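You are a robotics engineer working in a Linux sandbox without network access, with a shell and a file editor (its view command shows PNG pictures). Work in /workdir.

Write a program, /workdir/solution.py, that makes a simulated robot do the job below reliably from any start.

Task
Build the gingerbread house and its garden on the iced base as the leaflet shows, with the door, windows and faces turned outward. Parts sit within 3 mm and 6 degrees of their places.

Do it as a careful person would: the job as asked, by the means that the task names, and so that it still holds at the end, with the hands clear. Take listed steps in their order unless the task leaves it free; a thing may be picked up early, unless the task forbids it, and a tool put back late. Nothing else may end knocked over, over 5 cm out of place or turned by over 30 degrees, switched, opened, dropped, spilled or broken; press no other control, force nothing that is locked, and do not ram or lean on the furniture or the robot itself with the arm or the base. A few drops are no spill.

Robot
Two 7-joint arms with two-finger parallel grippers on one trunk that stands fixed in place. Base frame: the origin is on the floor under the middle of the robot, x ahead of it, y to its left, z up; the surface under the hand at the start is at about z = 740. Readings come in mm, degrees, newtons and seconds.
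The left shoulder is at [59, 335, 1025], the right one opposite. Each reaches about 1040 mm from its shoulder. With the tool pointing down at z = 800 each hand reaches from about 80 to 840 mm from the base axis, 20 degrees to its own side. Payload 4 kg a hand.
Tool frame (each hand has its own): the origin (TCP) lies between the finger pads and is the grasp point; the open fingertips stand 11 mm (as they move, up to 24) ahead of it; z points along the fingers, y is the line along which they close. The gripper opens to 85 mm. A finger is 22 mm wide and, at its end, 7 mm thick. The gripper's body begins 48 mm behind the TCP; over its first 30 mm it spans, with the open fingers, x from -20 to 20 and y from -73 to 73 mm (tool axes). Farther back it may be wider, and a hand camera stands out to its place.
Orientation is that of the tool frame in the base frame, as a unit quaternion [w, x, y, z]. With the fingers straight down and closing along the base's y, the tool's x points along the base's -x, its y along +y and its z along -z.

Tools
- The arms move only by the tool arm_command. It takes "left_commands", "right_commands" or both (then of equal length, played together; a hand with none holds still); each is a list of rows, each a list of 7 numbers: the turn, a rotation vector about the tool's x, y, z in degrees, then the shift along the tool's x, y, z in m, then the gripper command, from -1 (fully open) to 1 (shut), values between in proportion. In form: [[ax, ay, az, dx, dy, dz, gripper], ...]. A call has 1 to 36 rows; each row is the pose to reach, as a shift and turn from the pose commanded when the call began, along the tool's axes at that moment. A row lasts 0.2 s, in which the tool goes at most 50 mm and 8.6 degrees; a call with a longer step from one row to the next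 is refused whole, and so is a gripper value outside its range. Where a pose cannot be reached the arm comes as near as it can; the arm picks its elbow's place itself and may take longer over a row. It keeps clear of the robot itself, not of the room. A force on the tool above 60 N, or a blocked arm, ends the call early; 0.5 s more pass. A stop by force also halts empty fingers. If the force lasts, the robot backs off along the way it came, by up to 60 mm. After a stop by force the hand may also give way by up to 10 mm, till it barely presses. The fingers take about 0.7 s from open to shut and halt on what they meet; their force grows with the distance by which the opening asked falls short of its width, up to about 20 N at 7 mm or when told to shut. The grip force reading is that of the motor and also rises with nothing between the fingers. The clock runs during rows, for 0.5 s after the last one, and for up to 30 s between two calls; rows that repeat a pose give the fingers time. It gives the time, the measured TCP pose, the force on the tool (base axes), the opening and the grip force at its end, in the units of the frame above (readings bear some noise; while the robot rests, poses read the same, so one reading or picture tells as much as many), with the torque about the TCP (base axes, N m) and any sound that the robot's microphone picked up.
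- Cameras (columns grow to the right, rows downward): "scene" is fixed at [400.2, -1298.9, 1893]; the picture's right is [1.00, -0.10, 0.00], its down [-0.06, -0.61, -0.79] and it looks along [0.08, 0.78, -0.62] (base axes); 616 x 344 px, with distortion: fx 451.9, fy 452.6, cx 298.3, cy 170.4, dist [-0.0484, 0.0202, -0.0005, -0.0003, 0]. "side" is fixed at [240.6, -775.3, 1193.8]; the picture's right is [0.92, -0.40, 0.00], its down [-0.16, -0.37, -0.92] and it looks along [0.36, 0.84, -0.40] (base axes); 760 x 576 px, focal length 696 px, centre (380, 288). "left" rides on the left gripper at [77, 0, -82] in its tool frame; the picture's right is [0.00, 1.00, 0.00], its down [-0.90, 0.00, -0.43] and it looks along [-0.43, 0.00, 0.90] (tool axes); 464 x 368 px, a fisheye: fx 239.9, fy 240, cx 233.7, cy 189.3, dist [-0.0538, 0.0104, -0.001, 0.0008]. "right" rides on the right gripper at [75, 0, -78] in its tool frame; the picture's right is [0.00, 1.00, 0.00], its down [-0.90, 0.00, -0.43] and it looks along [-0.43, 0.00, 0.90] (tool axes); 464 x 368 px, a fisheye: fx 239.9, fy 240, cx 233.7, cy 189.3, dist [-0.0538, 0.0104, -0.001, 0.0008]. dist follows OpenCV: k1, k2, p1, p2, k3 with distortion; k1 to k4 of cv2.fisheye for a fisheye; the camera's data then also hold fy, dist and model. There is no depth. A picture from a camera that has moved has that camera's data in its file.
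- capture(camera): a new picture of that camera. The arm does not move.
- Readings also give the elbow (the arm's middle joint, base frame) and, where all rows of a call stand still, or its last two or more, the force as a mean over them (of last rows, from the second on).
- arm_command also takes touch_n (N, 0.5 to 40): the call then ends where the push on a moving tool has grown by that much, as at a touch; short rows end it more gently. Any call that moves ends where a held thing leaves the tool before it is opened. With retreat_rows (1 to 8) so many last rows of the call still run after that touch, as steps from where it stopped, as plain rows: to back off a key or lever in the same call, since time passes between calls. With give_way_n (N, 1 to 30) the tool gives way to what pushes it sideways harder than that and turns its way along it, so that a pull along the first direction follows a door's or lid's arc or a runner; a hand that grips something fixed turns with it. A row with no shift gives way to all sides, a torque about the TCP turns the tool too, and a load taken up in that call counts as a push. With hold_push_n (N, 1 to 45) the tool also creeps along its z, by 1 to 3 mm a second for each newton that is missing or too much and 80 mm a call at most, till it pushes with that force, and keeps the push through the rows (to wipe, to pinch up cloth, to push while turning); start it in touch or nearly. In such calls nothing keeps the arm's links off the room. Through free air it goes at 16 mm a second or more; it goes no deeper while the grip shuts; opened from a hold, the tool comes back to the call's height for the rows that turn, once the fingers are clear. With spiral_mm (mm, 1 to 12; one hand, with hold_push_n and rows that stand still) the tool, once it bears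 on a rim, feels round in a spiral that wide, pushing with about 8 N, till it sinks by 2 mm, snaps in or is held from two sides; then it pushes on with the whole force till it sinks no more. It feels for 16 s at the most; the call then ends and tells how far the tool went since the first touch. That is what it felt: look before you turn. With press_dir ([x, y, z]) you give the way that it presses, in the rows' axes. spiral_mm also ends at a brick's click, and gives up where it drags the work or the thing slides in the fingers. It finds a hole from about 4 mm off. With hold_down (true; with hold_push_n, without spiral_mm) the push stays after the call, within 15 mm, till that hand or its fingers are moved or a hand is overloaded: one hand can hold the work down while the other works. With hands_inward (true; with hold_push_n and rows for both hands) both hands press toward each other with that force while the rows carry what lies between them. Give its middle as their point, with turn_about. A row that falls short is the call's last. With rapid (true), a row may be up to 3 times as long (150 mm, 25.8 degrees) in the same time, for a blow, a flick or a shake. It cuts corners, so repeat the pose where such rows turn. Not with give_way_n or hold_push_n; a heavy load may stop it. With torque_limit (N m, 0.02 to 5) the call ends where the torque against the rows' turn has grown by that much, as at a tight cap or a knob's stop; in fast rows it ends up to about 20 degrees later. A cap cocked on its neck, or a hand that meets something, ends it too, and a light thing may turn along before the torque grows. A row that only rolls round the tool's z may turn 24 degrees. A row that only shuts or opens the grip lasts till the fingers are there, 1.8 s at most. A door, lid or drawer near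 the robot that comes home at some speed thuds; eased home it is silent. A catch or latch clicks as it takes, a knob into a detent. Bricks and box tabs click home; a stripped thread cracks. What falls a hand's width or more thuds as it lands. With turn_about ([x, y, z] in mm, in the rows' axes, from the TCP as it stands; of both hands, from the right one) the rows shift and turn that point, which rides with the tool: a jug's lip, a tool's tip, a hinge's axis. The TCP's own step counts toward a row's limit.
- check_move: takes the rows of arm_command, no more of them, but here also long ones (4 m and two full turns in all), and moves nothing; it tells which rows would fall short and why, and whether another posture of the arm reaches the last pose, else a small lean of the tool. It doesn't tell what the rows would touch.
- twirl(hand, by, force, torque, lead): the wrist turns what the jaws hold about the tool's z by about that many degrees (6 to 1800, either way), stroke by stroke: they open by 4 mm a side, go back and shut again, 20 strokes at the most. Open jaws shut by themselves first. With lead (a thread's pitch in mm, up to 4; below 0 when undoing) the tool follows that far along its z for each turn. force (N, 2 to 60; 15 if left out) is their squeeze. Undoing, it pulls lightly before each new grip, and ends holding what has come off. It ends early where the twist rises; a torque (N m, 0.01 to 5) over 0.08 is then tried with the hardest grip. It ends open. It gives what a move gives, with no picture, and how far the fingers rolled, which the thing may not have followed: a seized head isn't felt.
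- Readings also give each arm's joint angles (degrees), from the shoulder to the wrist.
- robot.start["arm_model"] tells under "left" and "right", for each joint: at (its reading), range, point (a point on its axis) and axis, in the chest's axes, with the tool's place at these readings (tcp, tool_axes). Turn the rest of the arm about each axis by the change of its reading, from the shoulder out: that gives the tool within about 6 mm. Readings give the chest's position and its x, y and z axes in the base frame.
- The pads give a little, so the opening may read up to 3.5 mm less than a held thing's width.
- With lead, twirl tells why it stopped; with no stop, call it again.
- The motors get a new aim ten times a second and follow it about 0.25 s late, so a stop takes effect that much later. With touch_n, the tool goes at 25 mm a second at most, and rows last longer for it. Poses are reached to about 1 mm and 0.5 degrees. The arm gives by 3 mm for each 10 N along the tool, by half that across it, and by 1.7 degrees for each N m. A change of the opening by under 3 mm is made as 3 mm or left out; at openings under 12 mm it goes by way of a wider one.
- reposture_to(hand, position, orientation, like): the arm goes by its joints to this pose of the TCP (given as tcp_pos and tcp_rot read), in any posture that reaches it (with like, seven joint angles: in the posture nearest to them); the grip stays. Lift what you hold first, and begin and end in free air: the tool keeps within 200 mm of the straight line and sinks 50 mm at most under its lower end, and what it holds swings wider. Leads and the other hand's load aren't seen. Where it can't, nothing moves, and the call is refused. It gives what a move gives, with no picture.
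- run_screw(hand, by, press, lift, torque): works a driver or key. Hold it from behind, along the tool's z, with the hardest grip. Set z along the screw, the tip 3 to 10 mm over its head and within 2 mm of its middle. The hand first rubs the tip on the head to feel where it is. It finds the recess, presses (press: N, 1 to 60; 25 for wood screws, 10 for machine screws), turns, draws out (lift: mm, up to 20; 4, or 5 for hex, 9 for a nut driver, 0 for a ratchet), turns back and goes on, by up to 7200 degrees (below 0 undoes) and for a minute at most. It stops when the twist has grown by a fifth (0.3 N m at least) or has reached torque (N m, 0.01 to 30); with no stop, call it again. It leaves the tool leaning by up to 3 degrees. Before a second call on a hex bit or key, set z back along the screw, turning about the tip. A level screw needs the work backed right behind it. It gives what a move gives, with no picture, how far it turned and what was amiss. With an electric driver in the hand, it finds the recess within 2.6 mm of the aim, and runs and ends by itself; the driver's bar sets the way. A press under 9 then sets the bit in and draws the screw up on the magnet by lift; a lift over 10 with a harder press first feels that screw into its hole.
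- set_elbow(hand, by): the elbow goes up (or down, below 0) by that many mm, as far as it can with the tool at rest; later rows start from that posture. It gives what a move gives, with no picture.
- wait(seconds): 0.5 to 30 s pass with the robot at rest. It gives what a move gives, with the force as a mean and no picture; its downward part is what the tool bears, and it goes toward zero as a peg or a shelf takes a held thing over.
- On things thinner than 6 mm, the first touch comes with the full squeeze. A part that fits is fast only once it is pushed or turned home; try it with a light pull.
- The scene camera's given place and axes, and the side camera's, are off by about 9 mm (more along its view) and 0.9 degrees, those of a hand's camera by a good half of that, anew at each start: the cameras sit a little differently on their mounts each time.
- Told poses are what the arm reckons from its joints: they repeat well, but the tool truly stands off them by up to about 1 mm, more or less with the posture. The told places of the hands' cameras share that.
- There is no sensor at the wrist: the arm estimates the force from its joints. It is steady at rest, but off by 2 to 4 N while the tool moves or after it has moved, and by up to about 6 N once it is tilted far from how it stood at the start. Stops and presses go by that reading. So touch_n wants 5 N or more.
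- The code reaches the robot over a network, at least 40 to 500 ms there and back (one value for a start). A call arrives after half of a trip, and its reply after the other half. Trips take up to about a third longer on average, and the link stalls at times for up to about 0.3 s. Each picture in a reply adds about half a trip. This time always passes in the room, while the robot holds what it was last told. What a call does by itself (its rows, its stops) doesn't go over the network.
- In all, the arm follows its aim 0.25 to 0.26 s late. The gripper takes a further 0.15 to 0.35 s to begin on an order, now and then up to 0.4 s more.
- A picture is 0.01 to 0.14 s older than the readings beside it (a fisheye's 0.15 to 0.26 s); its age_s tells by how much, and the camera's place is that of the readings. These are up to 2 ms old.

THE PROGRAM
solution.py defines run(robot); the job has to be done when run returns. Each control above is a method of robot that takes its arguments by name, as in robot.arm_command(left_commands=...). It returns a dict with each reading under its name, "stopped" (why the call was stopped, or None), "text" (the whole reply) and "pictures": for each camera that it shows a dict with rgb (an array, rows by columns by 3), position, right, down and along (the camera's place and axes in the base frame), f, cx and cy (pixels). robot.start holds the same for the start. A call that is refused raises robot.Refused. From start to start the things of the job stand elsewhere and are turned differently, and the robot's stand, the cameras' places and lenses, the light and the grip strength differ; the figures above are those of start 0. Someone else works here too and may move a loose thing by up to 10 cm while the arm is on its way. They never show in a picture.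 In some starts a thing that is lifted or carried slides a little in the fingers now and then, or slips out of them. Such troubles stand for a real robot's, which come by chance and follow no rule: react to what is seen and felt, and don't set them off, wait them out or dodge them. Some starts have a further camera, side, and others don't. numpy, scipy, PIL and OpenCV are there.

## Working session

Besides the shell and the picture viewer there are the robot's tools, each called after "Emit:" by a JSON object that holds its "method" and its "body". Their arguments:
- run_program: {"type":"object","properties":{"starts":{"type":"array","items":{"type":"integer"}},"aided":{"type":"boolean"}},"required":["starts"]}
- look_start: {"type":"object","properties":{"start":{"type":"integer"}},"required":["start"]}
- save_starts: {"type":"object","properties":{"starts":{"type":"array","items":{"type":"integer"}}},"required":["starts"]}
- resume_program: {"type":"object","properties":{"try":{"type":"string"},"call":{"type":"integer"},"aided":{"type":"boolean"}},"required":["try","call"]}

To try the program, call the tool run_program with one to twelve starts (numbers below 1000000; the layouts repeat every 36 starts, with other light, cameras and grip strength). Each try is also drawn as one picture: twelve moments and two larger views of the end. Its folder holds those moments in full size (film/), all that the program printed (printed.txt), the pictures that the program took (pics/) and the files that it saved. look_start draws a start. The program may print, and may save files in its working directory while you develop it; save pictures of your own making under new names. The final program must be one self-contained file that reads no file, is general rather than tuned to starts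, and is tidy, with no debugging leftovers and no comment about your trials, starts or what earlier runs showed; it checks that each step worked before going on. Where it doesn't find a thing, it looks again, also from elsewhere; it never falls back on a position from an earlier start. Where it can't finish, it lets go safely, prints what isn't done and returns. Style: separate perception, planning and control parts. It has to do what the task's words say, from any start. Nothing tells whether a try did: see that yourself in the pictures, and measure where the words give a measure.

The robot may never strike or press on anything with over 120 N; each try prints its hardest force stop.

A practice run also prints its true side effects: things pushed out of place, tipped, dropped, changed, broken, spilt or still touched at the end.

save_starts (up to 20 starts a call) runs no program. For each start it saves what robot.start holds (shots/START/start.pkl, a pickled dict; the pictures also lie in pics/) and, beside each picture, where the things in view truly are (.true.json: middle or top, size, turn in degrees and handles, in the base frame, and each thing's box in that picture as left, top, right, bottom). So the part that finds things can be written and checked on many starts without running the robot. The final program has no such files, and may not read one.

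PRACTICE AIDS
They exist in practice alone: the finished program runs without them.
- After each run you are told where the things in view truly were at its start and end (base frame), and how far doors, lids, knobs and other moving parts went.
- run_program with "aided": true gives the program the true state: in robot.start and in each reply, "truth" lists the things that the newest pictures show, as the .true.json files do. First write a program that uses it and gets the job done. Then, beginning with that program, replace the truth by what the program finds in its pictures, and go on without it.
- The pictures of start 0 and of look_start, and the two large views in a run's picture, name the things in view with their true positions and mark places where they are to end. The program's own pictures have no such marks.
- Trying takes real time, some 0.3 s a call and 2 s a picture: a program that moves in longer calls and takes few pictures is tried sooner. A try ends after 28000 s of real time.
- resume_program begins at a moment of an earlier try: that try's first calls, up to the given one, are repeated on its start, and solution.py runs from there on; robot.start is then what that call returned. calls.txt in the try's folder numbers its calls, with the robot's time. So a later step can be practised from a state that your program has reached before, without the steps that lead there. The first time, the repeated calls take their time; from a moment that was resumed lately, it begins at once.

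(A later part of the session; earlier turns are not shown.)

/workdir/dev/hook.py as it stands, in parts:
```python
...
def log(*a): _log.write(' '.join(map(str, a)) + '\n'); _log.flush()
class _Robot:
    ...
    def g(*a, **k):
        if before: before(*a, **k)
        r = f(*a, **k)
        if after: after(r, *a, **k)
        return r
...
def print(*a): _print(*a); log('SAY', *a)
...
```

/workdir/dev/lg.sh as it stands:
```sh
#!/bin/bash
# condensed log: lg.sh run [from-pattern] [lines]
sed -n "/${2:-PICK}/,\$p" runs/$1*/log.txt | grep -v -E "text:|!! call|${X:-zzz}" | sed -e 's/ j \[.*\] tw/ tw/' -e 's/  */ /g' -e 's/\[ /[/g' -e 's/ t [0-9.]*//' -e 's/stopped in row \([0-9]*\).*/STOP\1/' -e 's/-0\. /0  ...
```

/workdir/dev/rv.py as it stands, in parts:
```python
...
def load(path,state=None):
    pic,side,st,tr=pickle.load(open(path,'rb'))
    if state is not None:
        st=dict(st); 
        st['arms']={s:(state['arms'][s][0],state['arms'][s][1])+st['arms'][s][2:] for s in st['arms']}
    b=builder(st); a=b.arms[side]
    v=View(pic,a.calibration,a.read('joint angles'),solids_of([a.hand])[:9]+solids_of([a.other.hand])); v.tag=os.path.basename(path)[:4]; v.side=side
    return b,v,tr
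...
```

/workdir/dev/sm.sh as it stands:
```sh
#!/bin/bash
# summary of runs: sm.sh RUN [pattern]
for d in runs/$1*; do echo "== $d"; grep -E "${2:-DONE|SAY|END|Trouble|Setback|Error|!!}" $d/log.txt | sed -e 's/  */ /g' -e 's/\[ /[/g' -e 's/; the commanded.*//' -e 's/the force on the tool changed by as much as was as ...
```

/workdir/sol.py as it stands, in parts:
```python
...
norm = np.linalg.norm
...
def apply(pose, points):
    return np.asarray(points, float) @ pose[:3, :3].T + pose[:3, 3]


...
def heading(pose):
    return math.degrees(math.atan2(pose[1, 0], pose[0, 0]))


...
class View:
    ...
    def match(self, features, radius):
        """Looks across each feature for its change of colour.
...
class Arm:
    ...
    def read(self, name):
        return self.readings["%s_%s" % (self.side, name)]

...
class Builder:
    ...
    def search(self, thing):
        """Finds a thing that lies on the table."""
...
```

View /workdir/v/a.png

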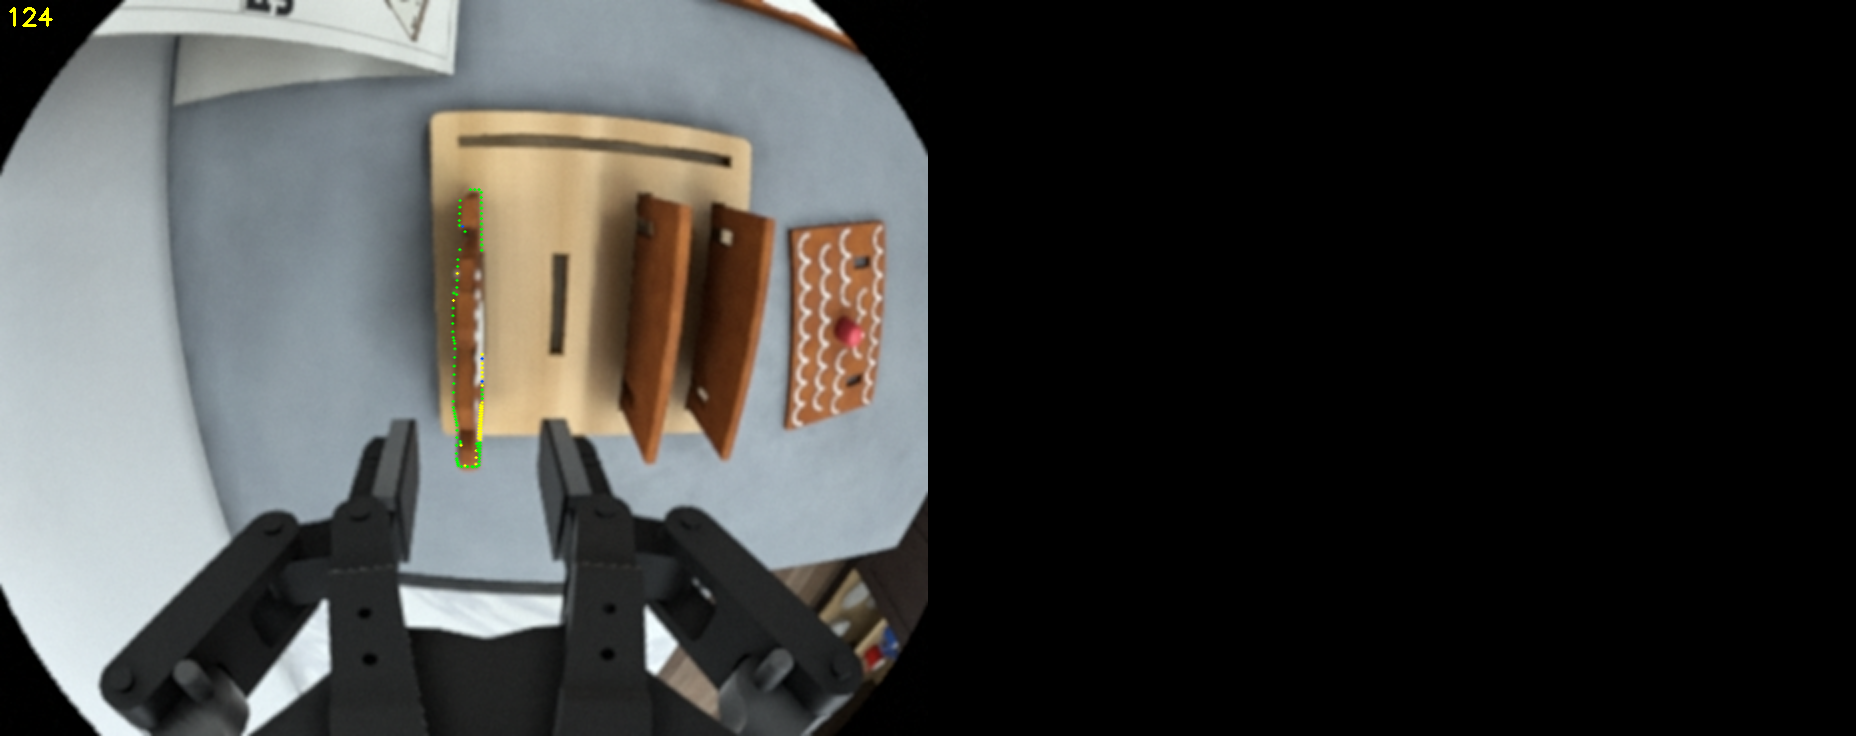

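```bash
cd /workdir && X='move|look|grip' W=200 dev/lg.sh 051_start105 'cal' 42 | cut -c1-200; cat > dev/t54.py <<'E'
from dev.rv import *
import sys
for a in sys.argv[1:]:
    r,tag=a.split(':'); b,v,tr=load('runs/%s/v%03d.pkl'%(r,int(tag)))
    print(a, b.arms[v.side].calibration.values.round(2))
    for x in tr:
        t=min(b.scene,key=lambda t:norm(apply(t.pose,t.model.middle)-x['centre']))
        if norm(np.array(x['centre'])-v.eye)<330: print('  ',x['name'],x['centre'],x['yaw'],x['tilt'],'|',t.name,(x['centre']-apply(t.pose,t.model.middle)).round(1),round((x['yaw']-heading(t.pose)+45)%90-45,1))
E
python -m dev.t54 051_start105:76 051_start105:124
```

```text
 cal False [0.97 0.97 0.97 0.91 0.95 0.87 0.95 0.87 0.92 0.91 0.12 0.73] [553.42 46.22 755.27] -175.73 0.05 
 [-2.29 4.82 -17.5 -0.22 -0.21 0.47 0 0.04 -0.02 -0.04 0.09 0.11 0.01] 
 [2.5 3.3 -5.51 -0.05 0.09 0.43 -0.19 -0.01 0.07 0 0.01 -0.05 -0.01]
 cal True [0.98 0.97 0.97 0.91 0.95 0.89 0.95 0.86 0.92 0.92 0.12 0.73] [553.43 46.28 756. ] -175.74 0.0 
 [-2.29 4.81 -17.77 -0.23 -0.23 0.5 -0.01 -0.01 -0.01 -0.03 0.07 0.13 0.01] 
 [2.4 3.45 -5.7 -0.03 0.12 0.46 -0.2 -0.07 0.05 0.03 0.01 -0.05 -0.01]
 locate wall rack True [705.68 369.15 755.02] -86.1
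 locate garden rack True [686.31 -262.42 753.19] -92.5
 locate first roof True [410.81 -190.28 737.76] -148.9
 locate second roof True [493.31 371.56 737.8 ] 17.3
 locate leaflet True [821.1 59.26 740.11] -90.2
 stick (array([561.51, 21.1 , 761. ]), 167.9, 0.0)
PICK peppermint stick left call 28 cost 2.9 lean 0 hold [-25. 0 21. 0 0 180.] cpu 43
 stick (array([561.92, 20.89, 761. ]), 167.7, 0.0)
PUT free spot call 34
 fit peppermint stick 1 [0 0 0 0 0 0.] 0/0
 measured False peppermint stick true nt stick [0.26 0.43 0.75] dyaw 0.1 tilt 6
PUSH call 40 ('left', array([-48., -4., 0.]))
 fit base 1 [0 0 0 0 0 0.] 0/0
 locate base True [512.19 42.7 757.99] -176.0
 locate wall rack True [705.74 368.69 756.12] -86.1
 locate garden rack True [686.83 -262.5 752.97] -92.6
 locate first roof True [483.8 -174.14 737.77] -148.1
 locate second roof True [493.04 371.87 737.82] 17.2
 locate leaflet True [820.91 59.85 740.11] -90.2
 cal False [0.97 0.98 0.99 0.94 0.96 0.89 0.92 0.86 0.9 0.92 0.13 0.72] [511.8 43.06 754.87] -176.01 0.01 
 [-1.95 4.58 -17.02 -0.26 -0.27 0.51 0.02 0 -0.02 0.04 0.03 0.01 0.02] 
 [2.61 3.65 -6.27 -0.05 0.07 0.46 -0.17 0.12 0.09 0.01 0.03 -0.05 -0.01]
 cal True [0.97 0.97 0.99 0.94 0.96 0.89 0.93 0.86 0.89 0.92 0.13 0.73] [511.96 43.18 755.99] -176.03 0.0 
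 [-1.86 4.59 -17.52 -0.28 -0.32 0.54 0.02 -0.06 0 0.03 0.03 0.05 0.02] 
 [2.55 3.76 -6.45 -0.03 0.1 0.5 -0.18 0.01 0.09 0.04 0.03 -0.05 -0.01]
 locate wall rack True [706.07 368.14 755.42] -86.2
 locate garden rack True [686.45 -263.08 752.87] -92.6
 locate first roof True [483.47 -174.54 737.91] -148.2
 locate second roof True [494.08 370.9 737.44] 17.1
 locate leaflet True [821.88 58.34 740.11] -90.2
 stick (array([364.21, -318.98, 745. ]), -48.0, 0.0)
PICK door gable left call 74 cost 0.3 lean 0 hold [0 0 115.38 0 0 0 ] cpu 72
 fit wall rack 1 [2.03 -3.32 -0.01 0 0 0.17] 379/465
 fit door gable 1 [0.27 -0.67 0.01 -0.48 -0.01 -0.21] 115/152
PUT door gable call 82
 fit base 1 [0.01 -0.08 0 0 0 0 ] 118/131
051_start105:76 [ -1.86   4.59 -17.52  -0.28  -0.32   0.54   0.02  -0.06   0.     0.03   0.03   0.05   0.02]
   gingerbread wall [629.0, 375.0, 783.0] -86.0 0 | front wall [-4.4 -0.8  0. ] 0.2
   gingerbread wall [677.0, 378.0, 783.0] -86.0 0 | rear wall [-4.3 -1.   0. ] 0.2
   gingerbread door gable [724.0, 382.0, 813.0] -86.0 0 | door gable [-5.2 -0.2  0.2] 0.2
   gingerbread window gable [772.0, 386.0, 813.0] -86.0 0 | window gable [-5.1  0.6  0.2] 0.2
051_start105:124 [ -1.86   4.59 -17.52  -0.28  -0.32   0.54   0.02  -0.06   0.     0.03   0.03   0.05   0.02]
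   gingerbread wall [629.0, 375.0, 783.0] -86.0 0 | front wall [-1.2  1.7  0. ] -0.0
   gingerbread wall [677.0, 378.0, 783.0] -86.0 0 | rear wall [-1.1  1.3  0. ] -0.0
   gingerbread window gable [772.0, 386.0, 813.0] -86.0 0 | window gable [-1.9  2.6  0.2] -0.0
```

```bash
cd /workdir && cat > dev/t55.py <<'E'
import glob,re,sys
import numpy as np
rows=[]
for d in sorted(glob.glob('runs/05*')+glob.glob('runs/04[4-9]*')):
    L=open(d+'/log.txt').read().split('\n')
    for i,l in enumerate(L):
        m=re.match(r'PICK (.*) (left|right) call (\d+).* lean (\S+) hold \[(.*)\]',l)
        if not m or re.search('stick|roof|cane',m[1]): continue
        fit=None;g=[];after=None
        for k in L[i+1:i+25]:
            if k.startswith(('PUT','PICK')): break
            if k.strip().startswith('fit '+m[1]): fit=np.array(re.search(r'\[(.*)\]',k)[1].split(),float)
            if k.strip().startswith('grip'): g.append(tuple(map(float,k.split()[3:6])))
            if k.strip().startswith('move'): after=float(re.search(r' w \S+ (\S+)',k)[1])
        if fit is not None and g and g[-1][0]<7: rows.append((d[5:],m[1],int(m[4]),fit,g[-1][2],after,len([x for x in g if x[0]<7])))
print(len(rows))
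for n in sorted(set(r[1] for r in rows)):
    R=[r for r in rows if r[1]==n]; F=np.array([r[3] for r in R])
    print('%-16s'%n,len(R),'mean',F.mean(0).round(2)[[0,1,3,5]],'sd',F.std(0).round(2)[[0,1,3,5]],'force max',max(r[4] for r in R),'mean %.1f after %.1f'%(np.mean([r[4] for r in R]),np.mean([r[5] for r in R])),'tries %.1f'%np.mean([r[6] for r in R]))
for r in sorted(rows,key=lambda r:-r[4])[:12]: print(r[0],r[1],r[2],r[3][[0,1,3,5]],r[4:])
print()
for r in sorted(rows,key=lambda r:-abs(r[3][1]))[:10]: print(r[0],r[1],r[2],r[3][[0,1,3,5]],r[4:])
E
python dev/t55.py
```

```text
110
door gable       20 mean [ 0.25 -0.1   0.02 -0.23] sd [0.4  0.61 0.47 0.37] force max 6.2 mean 3.0 after 3.0 tries 1.6
first fence      10 mean [-0.    0.06  0.25 -0.23] sd [0.33 0.14 0.65 0.36] force max 3.4 mean 2.9 after 2.7 tries 1.3
forked tree      9 mean [-0.18  0.44  0.53  0.14] sd [0.27 0.57 0.55 0.59] force max 5.4 mean 2.6 after 2.6 tries 1.8
front wall       12 mean [ 0.41 -0.33 -0.31 -0.11] sd [0.13 0.42 0.34 0.05] force max 3.4 mean 2.4 after 2.1 tries 1.7
gingerbread man  10 mean [-0.24 -0.4  -0.36  0.06] sd [0.24 0.32 0.35 0.23] force max 2.8 mean 2.4 after 2.6 tries 1.8
pointed tree     7 mean [-0.45 -0.4  -0.32 -0.23] sd [0.61 0.5  0.42 0.51] force max 3.6 mean 2.5 after 2.4 tries 2.0
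rear wall        12 mean [ 0.02 -0.38 -0.24  0.08] sd [0.18 0.38 0.32 0.09] force max 3.4 mean 2.7 after 2.6 tries 1.5
second fence     9 mean [ 0.17 -0.02 -0.21 -0.09] sd [0.13 0.21 0.56 0.18] force max 3.7 mean 2.6 after 2.5 tries 1.7
snowman          11 mean [ 0.4   0.23  0.19 -0.2 ] sd [0.48 0.4  0.65 0.14] force max 4.3 mean 3.0 after 2.8 tries 1.7
window gable     10 mean [ 0.14  0.61  0.51 -0.28] sd [0.15 0.67 0.32 0.69] force max 31.2 mean 6.0 after 5.7 tries 1.8
051_start105 window gable 3 [-0.04  1.94  1.19 -1.47] (31.2, 31.1, 1)
050_start44 door gable 0 [ 0.08  0.07 -0.   -0.18] (6.2, 5.6, 1)
050_start44 forked tree 3 [ 0.26  1.57  1.22 -0.36] (5.4, 4.8, 1)
050_start44 window gable 3 [0.2  1.05 0.67 0.94] (5.2, 4.6, 1)
051_start89 window gable 3 [ 0.14  1.73  1.01 -1.33] (5.0, 4.7, 1)
050_start44 snowman 0 [-1.02 -0.6  -1.7  -0.09] (4.3, 4.6, 1)
050_start61 snowman 3 [ 0.56  1.18  0.9  -0.25] (4.0, 3.7, 1)
050_start42 window gable 6 [0.14 0.08 0.24 0.09] (3.8, 2.8, 2)
051_start89 door gable 0 [ 0.18 -0.76 -0.58 -0.09] (3.8, 2.7, 3)
050_start42 second fence 0 [0.02 0.25 1.11 0.25] (3.7, 3.9, 1)
050_start64 door gable 3 [ 1.04 -0.58  0.04  0.07] (3.7, 3.8, 1)
051_start80 window gable 3 [0.45 0.22 0.49 0.2 ] (3.7, 3.4, 1)

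051_start105 window gable 3 [-0.04  1.94  1.19 -1.47] (31.2, 31.1, 1)
051_start89 window gable 3 [ 0.14  1.73  1.01 -1.33] (5.0, 4.7, 1)
050_start44 forked tree 3 [ 0.26  1.57  1.22 -0.36] (5.4, 4.8, 1)
050_start64 door gable 3 [ 0.33 -1.32 -0.09 -0.14] (3.4, 3.6, 1)
051_start78 door gable 3 [ 0.06  1.22  0.75 -1.13] (2.6, 2.8, 1)
050_start61 snowman 3 [ 0.56  1.18  0.9  -0.25] (4.0, 3.7, 1)
050_start44 front wall 0 [ 0.44 -1.11 -0.94 -0.09] (2.0, 1.8, 1)
050_start44 window gable 3 [0.2  1.05 0.67 0.94] (5.2, 4.6, 1)
051_start83 pointed tree 0 [ 0.03 -1.01 -0.85  0.07] (3.6, 3.0, 1)
051_start78 rear wall 0 [-0.3  -0.99 -0.66 -0.09] (3.1, 2.3, 2)
```

```bash
cd /workdir && cat > dev/t56.py <<'E'
import glob,re,sys
import numpy as np
rows=[]
for d in sorted(sum((glob.glob('runs/%s*'%p) for p in sys.argv[1:]),[])):
    L=open(d+'/log.txt').read().split('\n')
    for i,l in enumerate(L):
        m=re.match(r'PUT (.*) call (\d+)',l)
        if not m: continue
        blk=[]
        for k in L[i+1:]:
            if k.startswith(('PUT','PICK')) or k.strip().startswith('grip'): break
            blk.append(k)
        # insertion move = move directly followed by a look and no 'fit base'
        tries=0; first=None; last=None
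        for j,k in enumerate(blk):
            if re.match(r'\s*(slid|measured|stem)',k) and tries==0: last=k
            if k.strip().startswith('move') and j>0 and [x for x in blk[:j] if not x.strip().startswith(('!!','text'))][-1].strip().startswith('move'):
                nxt=[x for x in blk[j+1:j+3]]
                if (not nxt or nxt[0].strip().startswith('look')) and not (len(nxt)>1 and 'fit base' in nxt[1]):
                    tries+=1
                    if tries==1: first=(last,re.search(r'err \[(.*?)\]',k)[1].split()[2])
        if first and first[0]:
            t=re.search(r'true .*\[(.*)\] dyaw (\S+) tilt (\d+)',first[0])
            rows.append((d[5:],m[1],int(m[2]),tries,np.array(t[1].split(),float) if t else np.full(3,np.nan),t and float(t[2]),t and int(t[3]),float(first[1])))
print(len(rows))
for n in sorted(set(r[1].split()[-1] for r in rows)):
    R=[r for r in rows if r[1].split()[-1]==n]; F=np.array([r[4] for r in R]); F=F[np.abs(F).max(1)<15]
    print('%-8s'%n,len(R),'missed',sum(r[3]>1 for r in R),'err mean',F.mean(0).round(1),'sd',F.std(0).round(1))
for r in rows:
    if r[3]>1: print(*r)
E
python dev/t56.py 050 051; dev/sm.sh 051 DONE | awk '/^==/{r=$2} /DONE/{print r, $0}' | sed -e 's/runs.051_start//' -e 's/est err \[[^]]*\]//' > /tmp/done.txt; python - <<'E'
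import re,numpy as np
R={}
for l in open('/tmp/done.txt'):
    m=re.match(r'(\d+)\s+DONE (.*?)\s+true .*\[(.*)\] dyaw (\S+) tilt (\d+)',l)
    if m: R.setdefault(m[2].split()[-1],[]).append([int(m[1]),*map(float,m[3].split()),float(m[4]),int(m[5])])
for k,v in R.items():
    v=np.array(v); v=v[np.abs(v[:,1:4]).max(1)<20]; d=np.linalg.norm(v[:,1:4],axis=1)
    print('%-8s'%k,len(v),'mean',v[:,1:].mean(0).round(1),'max d %.1f @%d'%(d.max(),v[d.argmax(),0]),'max yaw',np.abs(v[:,4]).max(),'tilt',v[:,5].min(),v[:,5].max())
print(np.array(R['cane']))
E
```

```text
gable    16 mean [-0.1 -0.   0.2 -0.   0. ] max d 1.3 @105 max yaw 0.7 tilt 0.0 0.0
wall     14 mean [ 0.1  0.4  0.  -0.1  0. ] max d 2.2 @98 max yaw 0.7 tilt 0.0 0.0
roof     12 mean [ 0.2  0.3  1.4  0.3 40. ] max d 2.3 @80 max yaw 0.4 tilt 40.0 40.0
man      6 mean [-0.   0.2  0.5  0.1  0. ] max d 1.0 @98 max yaw 0.7 tilt 0.0 0.0
snowman  6 mean [-0.2 -0.1 -0.5  0.2  0. ] max d 0.9 @76 max yaw 0.4 tilt 0.0 0.0
tree     11 mean [-0.1  0.1  0.  -0.1  0. ] max d 1.1 @80 max yaw 0.9 tilt 0.0 0.0
stick    5 mean [ 1.2 -0.4 -1.4  0.3 15.8] max d 3.0 @83 max yaw 0.4 tilt 5.0 41.0
fence    10 mean [-0.  -0.   0.5  0.1  0. ] max d 1.1 @98 max yaw 0.7 tilt 0.0 0.0
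cane     10 mean [ 2.2  0.1 -0.2  0.4  4.7] max d 2.8 @98 max yaw 3.3 tilt 2.0 5.0
[[ 7.60e+01  1.14e+00 -1.08e+00 -2.00e-01  3.00e-01  2.00e+00]
 [ 7.60e+01  2.30e+00  1.01e+00 -2.00e-01  3.00e-01  5.00e+00]
 [ 7.80e+01  1.85e+00 -3.30e-01 -2.10e-01  3.30e+00  5.00e+00]
 [ 7.80e+01  2.59e+00 -5.00e-02 -2.10e-01 -1.70e+00  5.00e+00]
 [ 8.00e+01  2.18e+00  1.16e+00 -2.00e-01  3.00e-01  5.00e+00]
 [ 8.00e+01  2.28e+00 -2.10e-01 -2.00e-01  3.00e-01  5.00e+00]
 [ 8.30e+01  2.43e+00  8.80e-01 -2.00e-01  2.40e+00  5.00e+00]
 [ 8.30e+01  2.08e+00 -1.00e-02 -2.00e-01 -6.00e-01  5.00e+00]
 [ 9.80e+01  2.75e+00 -7.10e-01 -2.00e-01  1.00e-01  5.00e+00]
 [ 9.80e+01  1.94e+00  5.40e-01 -2.00e-01 -9.00e-01  5.00e+00]]Traceback (most recent call last):
  File "/workdir/dev/t56.py", line 17, in <module>
    if k.strip().startswith('move') and j>0 and [x for x in blk[:j] if not x.strip().startswith(('!!','text'))][-1].strip().startswith('move'):
                                                ~~~~~~~~~~~~~~~~~~~~~~~~~~~~~~~~~~~~~~~~~~~~~~~~~~~~~~~~~~~~~~~^^^^
IndexError: list index out of range
```

```bash
cd /workdir && sed -i "s/and \[x for x in blk\[:j\] if not x.strip().startswith(('!!','text'))\]\[-1\]/and (['']+[x for x in blk[:j] if not x.strip().startswith(('!!','text'))])[-1]/" dev/t56.py && python dev/t56.py 050 051; grep -h "DONE pepp" runs/05*/log.txt | sed -e 's/  */ /g'
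```

```text
164
cane     14 missed 2 err mean [-0.  -0.1  0.4] sd [0.5 0.8 0.5]
fence    17 missed 2 err mean [0.  0.  0.5] sd [0.9 0.4 0.4]
gable    31 missed 9 err mean [ 0.3  0.  -0.5] sd [1.3 0.7 3.3]
man      9 missed 0 err mean [-0.4  0.1  0.2] sd [1.1 0.5 0.4]
place    5 missed 5 err mean [-0.8  1.9 -8.6] sd [3.  1.4 4.4]
roof     19 missed 2 err mean [-0.  -0.3  1.5] sd [0.6 0.6 0.5]
snowman  10 missed 1 err mean [-0.2  0.3 -0. ] sd [1.2 0.5 0.4]
spot     13 missed 0 err mean [ 1.3 -0.1  0.1] sd [3.7 1.  0.7]
stick    8 missed 0 err mean [ 0.7 -0.1 -0.2] sd [0.8 0.4 0.2]
tree     16 missed 0 err mean [-0.   0.2  0.9] sd [0.6 0.5 1.4]
wall     22 missed 2 err mean [-0.2  0.1 -0. ] sd [0.8 0.5 0.4]
050_start42 left fence 235 6 [21.15 -2.93  4.6 ] -0.9 1 -1.26
050_start42 left fence 295 6 [70.79 -1.34  8.72] -0.8 1 -1.35
050_start44 snowman 160 6 [-2.99 -0.06 -0.56] 0.6 0 -10.66
050_start44 old place 196 3 [-5.69  2.83 -0.87] 0.1 12 -3.39
050_start44 right cane 342 5 [ 0.17 -1.18  0.12] -1.6 1 -5.72
050_start47 window gable 99 2 [ 1.62 18.44  1.55] -9.0 11 -5.07
050_start47 right wall 126 5 [-29.42   0.11  -0.41] 0.1 0 -14.41
050_start47 left wall 179 2 [29.41  0.21  0.07] 0.4 1 -0.82
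050_start47 left roof 210 6 [-0.61 -1.02  1.73] -0.4 41 -14.89
050_start64 door gable 101 6 [0.15 0.61 1.21] -0.3 0 0.19
050_start64 old place 139 3 [ -0.36  -0.39 -10.83] -0.0 0 -6.83
050_start64 door gable 163 6 [ 0.2   0.8  -5.26] -0.1 0 -3.88
050_start64 old place 201 3 [  2.2    2.03 -11.35] 0.7 1 -11.6
050_start64 door gable 221 6 [ 0.47  1.41 -6.13] -0.3 0 -3.78
050_start64 old place 261 7 [  0.82   3.06 -11.21] -0.2 3 -16.62
050_start64 door gable 293 6 [ -0.51   1.32 -11.04] -0.3 1 -3.43
050_start64 door gable 358 6 [ -2.33   1.64 -16.27] -0.4 1 -12.0
050_start64 old place 394 11 [-15.86   2.74 -10.96] 0.0 3 -3.57
050_start64 door gable 443 5 [  2.81   0.11 -10.33] -0.1 8 -12.62
051_start100 door gable 90 4 [3.31 0.54 0.23] -0.4 0 -1.37
051_start105 door gable 82 6 [-2.09 -0.98  1.15] 0.4 0 -5.96
051_start76 left roof 178 2 [-0.68 -0.78  1.19] 0.1 40 -8.26
051_start83 left cane 294 2 [0.49 0.43 0.57] 1.2 0 -6.52
 DONE peppermint stick est err [-2.27 -0.18 -0.24 0. 0.12 0.3 ] true nt stick [-0.3 0.15 -1.38] dyaw 0.4 tilt 14
 DONE peppermint stick est err [-1.77 -0.43 -0.26 -0. 0.02 0.54] true nt stick [ 0.31 -0.83 -1.37] dyaw 0.5 tilt 23
 DONE peppermint stick est err [-2.24 -0.01 -0.26 -0. 0.04 0.57] true nt stick [-1.05 -0.03 -1.38] dyaw 0.2 tilt 12
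 DONE peppermint stick est err [-1.52 -0.86 -0.24 -0. 0.04 0.29] true nt stick [ 0.9 -1.07 -1.37] dyaw 0.3 tilt 5
 DONE peppermint stick est err [-0.93 0.03 -0.18 0. -0.08 0.31] true nt stick [ 0.69 0.18 -1.38] dyaw 0.3 tilt 13
 DONE peppermint stick est err [-0.33 -0.46 -0.3 -0. -0.23 0.31] true nt stick [ 1.4 -0.88 -1.38] dyaw 0.3 tilt 41
 DONE peppermint stick est err [ 1.39 0. -0.27 -0. -0.36 0.42] true nt stick [ 2.62 0.43 -1.38] dyaw 0.4 tilt 7
 DONE peppermint stick est err [ 1.14 -0.69 -0.23 0. -0.25 0.27] true nt stick [ 0.47 -0.76 -1.37] dyaw 0.1 tilt 13
```

```bash
cd /workdir && cat dev/t50.py; for d in runs/051*; do awk -v d=$d '/^PUT/{p=$0; f=1} /slid/{if(f) print substr(d,15), p, $0; f=0}' $d/log.txt; done | sed -e 's/  */ /g' -e 's/true [a-z]* *[a-z]* \[/[/' -e 's/PUT //' | awk '{print}' | grep -v "slid \[ *-*0\. " | cut -c1-120; X='look|fit base' W=160 dev/lg.sh 051_start100 'PICK door gable' 26
```

```text
"""replays edge-on measures: python -m dev.t50 RUNPREFIX; prints residual vs truth"""
from dev.rv import *
import sys,re
def tru(b,tr,t):
    c=apply(t.pose,t.model.middle); x=min(tr,key=lambda x:norm(np.array(x['centre'])-c))
    return t.pose[:3,:3].T@(np.array(x['centre'])-c),x['tilt']
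for d in sorted(sum((glob.glob('runs/%s*'%p) for p in sys.argv[1:]),[])):
    L=open(d+'/log.txt').read().split('\n'); out=[]; n=0
    for i,l in enumerate(L):
        if l.startswith('PUT'): n=0
        if 'look v' in l: tag=l.split()[1]; li=i
        if 'slid' in l and 'true' in l:
            n+=1
            if n>2: continue
            b,v,tr=load('%s/%s.pkl'%(d,tag)); a=b.arms[v.side]; t=a.load; rise=not any('fit base' in x for x in L[li:i]) and n==2
            if not rise:
                register(b.scene,v); t.correct(b.scene.fit([v],t,SIDEWAYS,(6,3,2),a.pose@frame(z=12)).change)
            p0=t.pose; before=tru(b,tr,t)[0]
            measure_edge_on(b.scene,v,t,a.pose,RISES if rise else SLIPS); s=to_step(inverse(p0)@t.pose)[:3]; e,tilt=tru(b,tr,t)
            if rise: out.append('r%d/%.0f'%(round(s[2]),before[2])+('!'+tag if abs(e[2])>2.9 else ''))
            else: out.append('| %s %.1f/%.1f%s'%(t.name.split()[-1][:4],s[0],before[0],' z%d'%round(s[2]) if abs(s[2])>.5 else '')+('!'+tag if abs(e[0])>1.8 else ''))
    print(d[5:],' '.join(out).replace('-0.0','0').replace('-0 ','0 '),flush=True)
100 door gable call 90 slid [-5. 0. 0.] [3.33 0.54 0.21] dyaw -0.5 tilt 1
100 left wall call 144 slid [-1.5 -0. 0. ] [ 0.2 0.52 -0.22] dyaw 0.1 tilt 0
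100 right wall call 160 slid [-2. 0. 0.] [-0.46 -0.59 0. ] dyaw 0.2 tilt 1
105 door gable call 82 slid [-1.5 0. 0. ] [-2.09 -0.98 1.15] dyaw 0.4 tilt 0
76 door gable call 93 slid [ 1. -0. 0.] [0.01 0.84 0.36] dyaw 0.5 tilt 1
76 window gable call 112 slid [-2. 0. 0.] [ 0.44 -0.47 0.81] dyaw -0.2 tilt 0
76 right wall call 129 slid [-1. -0. 0.] [1.06 0.77 0.55] dyaw -0.6 tilt 0
76 left wall call 145 slid [1. 0. 0.] [-1.14 0.43 0.16] dyaw 0.2 tilt 1
76 forked tree call 239 slid [ 0.5 -0. 0. ] [0.42 0.67 0.52] dyaw 0.6 tilt 0
76 left fence call 289 slid [ 1. -0. -0.] [-0.35 0.98 1.28] dyaw 0.0 tilt 0
78 door gable call 61 slid [-1. 0. -0.] [ 1.71 -0.72 0.91] dyaw -0.6 tilt 1
78 window gable call 80 slid [-1. 0. 0.] [-0.77 0.58 0.85] dyaw -0.5 tilt 0
78 gingerbread man call 164 slid [-0.5 -0. 0. ] [ 0.62 -0.09 0.49] dyaw -0.4 tilt 0
78 snowman call 181 slid [ 1.5 -0. 0. ] [0.3 0.06 0.05] dyaw 0.3 tilt 0
78 forked tree call 199 slid [-0.5 -0. 0. ] [ 0.38 -0.23 0.42] dyaw 0.4 tilt 1
78 left fence call 246 slid [ 0.5 -0. 0. ] [ 0.17 -0.65 0.41] dyaw -0.7 tilt 0
80 door gable call 46 slid [-1.5 0. -0. ] [1.12 0.5 0.25] dyaw -0.8 tilt 0
80 window gable call 62 slid [1. 0. 0.] [-0.84 0.41 0.23] dyaw -0.6 tilt 0
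80 left wall call 82 slid [-0.5 -0. 0. ] [ 0.35 0.94 -0.16] dyaw 0.2 tilt 0
80 right wall call 100 slid [1. 0. 0.] [-0.54 -0.28 -0.36] dyaw 0.4 tilt 1
80 gingerbread man call 149 slid [-0.5 0. 0. ] [ 0.05 0.7 -0.13] dyaw -0.6 tilt 0
80 left fence call 231 slid [ 2.5 -0. 0. ] [-1.31 0.16 0.29] dyaw -0.0 tilt 0
80 pointed tree call 253 slid [ 3. 0. -0.] [-0.45 -0.22 -0.8 ] dyaw 0.2 tilt 1
83 door gable call 80 slid [-0.5 0. 0. ] [1.24 0.43 0.6 ] dyaw 0.3 tilt 0
83 right wall call 118 slid [-0.5 -0. 0. ] [0.72 0.54 0.06] dyaw -0.3 tilt 1
83 left wall call 133 slid [ 2.5 -0. 0. ] [-0.92 -0.24 -0.47] dyaw 0.4 tilt 1
83 gingerbread man call 183 slid [ 1. -0. -0.] [-0.5 0.12 1.11] dyaw 0.4 tilt 0
83 snowman call 198 slid [1. 0. 0.] [-0.35 -0.01 -0.38] dyaw -0.2 tilt 0
83 forked tree call 213 slid [0.5 0. 0. ] [-0.78 0.68 0.36] dyaw -0.5 tilt 0
83 left fence call 264 slid [2. 0. 0.] [-1.06 0.02 0.68] dyaw -0.4 tilt 0
89 door gable call 210 slid [-1.5 -0. 0. ] [-0.88 -0.85 0.62] dyaw 0.1 tilt 0
89 window gable call 226 slid [-1.5 0. 0. ] [-0.07 -0.51 0.34] dyaw 0.3 tilt 1
89 left wall call 260 slid [-3. 0. 0.] [-0.66 -0.15 0.72] dyaw -0.2 tilt 0
89 gingerbread man call 312 slid [2.5 0. 0. ] [-0.33 -1.13 0.46] dyaw 0.4 tilt 0
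89 snowman call 327 slid [ 3. 0. -0.] [-1.21 -0.53 0.17] dyaw 0.2 tilt 1
89 forked tree call 348 slid [1.5 0. 0. ] [-0.76 -0.65 0.48] dyaw 0.3 tilt 0
98 door gable call 79 slid [2. 0. 0.] [-0.84 0.46 1.58] dyaw 0.4 tilt 1
98 window gable call 96 slid [-0.5 0. -0. ] [ 1.48 -0.68 1.37] dyaw 0.1 tilt 1
98 right wall call 113 slid [-0.5 0. 0. ] [ 1.06 0.03 -0.08] dyaw -0.0 tilt 1
98 left wall call 131 slid [3.5 0. 0. ] [-1.22 -0.5 -0.41] dyaw 0.1 tilt 1
98 gingerbread man call 179 slid [-0.5 0. 0. ] [-1.19 0.46 -0.36] dyaw 0.0 tilt 0
98 forked tree call 213 slid [-0.5 -0. 0. ] [-0.96 -0.04 0.1 ] dyaw -0.7 tilt 0
98 right fence call 243 slid [-2.5 0. 0. ] [-1.21 -0.84 0.03] dyaw -0.1 tilt 0
98 left fence call 265 slid [-0.5 0. 0. ] [-1.21 0.27 0.77] dyaw -0.4 tilt 0
98 pointed tree call 281 slid [0.5 0. 0. ] [-0.57 -0.28 0.32] dyaw -0.4 tilt 0
99 door gable call 81 slid [ 2.5 -0. 0. ] [-0.96 0.45 1.05] dyaw 0.6 tilt 0
PICK door gable left call 77 cost 1.2 lean 3 hold [0 0 115.38 0 0 180 ] cpu 65
 move 78 right [380 -620 1090.] err [-1.09 0.07 0.43 -0.06 -0.04 0.2 ] F [0.7, -0.5, 1.7] w 17.2 0.0 tw 26 
 move 80 left [745.38 212.82 928.15] err [0.56 -0.9 0.54 -0.03 0.21 0.21] F [0.8, -1.1, 1.0] w 36.0 0.0 tw 79 
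 fit wall rack 1 [3.1 -1.18 -0.01 0 0 0.15] 374/455
 fit door gable 1 [-0.06 0.47 0.03 0.35 -0.01 -0.4 ] 90/125
 move 82 left [745.24 209.89 913.19] err [0.45 -0.69 -0.24 -0.03 0.19 -0.2 ] F [-1.1, -1.2, 1.8] w 36.0 0.1 tw 78 
 move 83 left [747.33 209.75 873.24] err [0.06 -0.01 -0.42 0.03 -0.38 -0.18] F [0.5, 0.5, -1.3] w 36.0 0.0 tw 77 
 grip 84 left 23 23.2 0.0
 grip 85 left 6.4 7.2 1.1
 grip 86 left 23 22.8 0.0
 grip 87 left 6.33 6.8 1.4
 grip 88 left 23 22.8 0.1
 grip 89 left 6.260000000000001 6.8 2.5
 move 90 left [746.53 209.85 888.74] err [0.02 -0.49 -0.1 0.02 -0.27 -0.13] F [0.5, -0.9, -1.7] w 6.8 2.6 tw 77 
PUT door gable call 90
 move 91 left [466.92 -77.08 893.89] err [0.01 -0.04 0 0.12 -0.02 0.18] F [0.8, 0.9, -1.5] w 6.8 1.9 tw -62 
 slid [-5. 0 0.] true or gable [3.33 0.54 0.21] dyaw -0.5 tilt 1
 move 93 left [471.82 -75.8 893.9 ] err [-0.44 -0.61 0.02 -0.42 0.12 0.12] F [2.3, -0.5, 0.4] w 6.8 1.4 tw -62 
 slid [-0.5 0 0 ] true or gable [3.31 0.54 0.23] dyaw -0.4 tilt 0
 move 95 left [472.29 -75.42 886.91] err [0.01 -0.68 0.33 -0.23 0.11 0.08] F [-0.6, 0.4, -0.5] w 6.8 2.4 tw -62 
 move 96 left [472.02 -74.98 871.91] err [-0.18 -0.17 -1.37 -0.28 0.08 0.05] F [1.3, -0.1, 0.8] w 6.8 1.6 tw -62 
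 slid [0 0 12.] true or gable [-0.2 0.55 -3.16] dyaw -0.4 tilt 4
 move 98 left [471.83 -74.85 881.91] err [0.65 -0.55 0.02 -0.08 0.06 0.04] F [2.4, 0.9, -0.8] w 6.8 1.9 tw -62 
 move 99 left [472.29 -75.42 881.91] err [-0.24 0.81 0.11 0.23 0.02 0.08] F [2.0, 0.2, -0.8] w 6.8 2.3 tw -62 
 slid [0.5 0 0 ] true or gable [-0.78 0.84 -3.68] dyaw -0.5 tilt 4
 move 101 left [471.88 -76.42 874.89] err [0.2 -0.45 0.51 -0.15 0.02 0.02] F [1.2, -1.6, 0.0] w 6.8 2.2 tw -62 
```

```bash
cd /workdir && cat dev/t49.py; python -m dev.t49 051_start100:92 051_start105:84 051_start98:81 051_start78:63
```

```text
"""edge-on evidence: run:tag..."""
from dev.rv import *
import sys
ims=[]
for a in sys.argv[1:]:
    r,tag=a.split(':'); tag=int(tag)
    b,view,tr=load(glob.glob('runs/%s*/v%03d.pkl'%(r,tag))[0]); a=b.arms[view.side]; part=a.load; tool=a.pose; scene=b.scene
    fan = view.eye + np.array([(-math.sin(angle), 0, math.cos(angle)) for angle in np.arange(-0.3, 1.3, 0.002)]) @ tool[:3, :3].T * 140
    flat = apply(inverse(part.pose), fan) * (1, 0, 1)
    rays = apply(part.pose, flat) - view.eye
    S=2; im=up(view.rgb.astype(np.uint8),S)
    for slide,dx,col in (((0,0,0),-16,(0,255,0)),((0,0,12),16,(255,0,255))):
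        behind, colours = view.first_hits([t for t in scene if t is not part], rays)
        cov=first_hits(solids_of([part]), view.eye - part.pose[:3, :3] @ slide, rays)[0] < behind
        for p in view.project(view.eye+rays[cov]): cv2.circle(im,(int(p[0]*S+dx),int(p[1]*S)),0,col,-1)
    for p in view.project(view.eye+rays[colours&(BROWN|GREEN)>0]): cv2.circle(im,(int(p[0]*S+24),int(p[1]*S)),0,(255,255,0),-1)
    ims.append(im[:,S*130:S*340])
sv('a',grid(ims,min(4,len(ims))))
```

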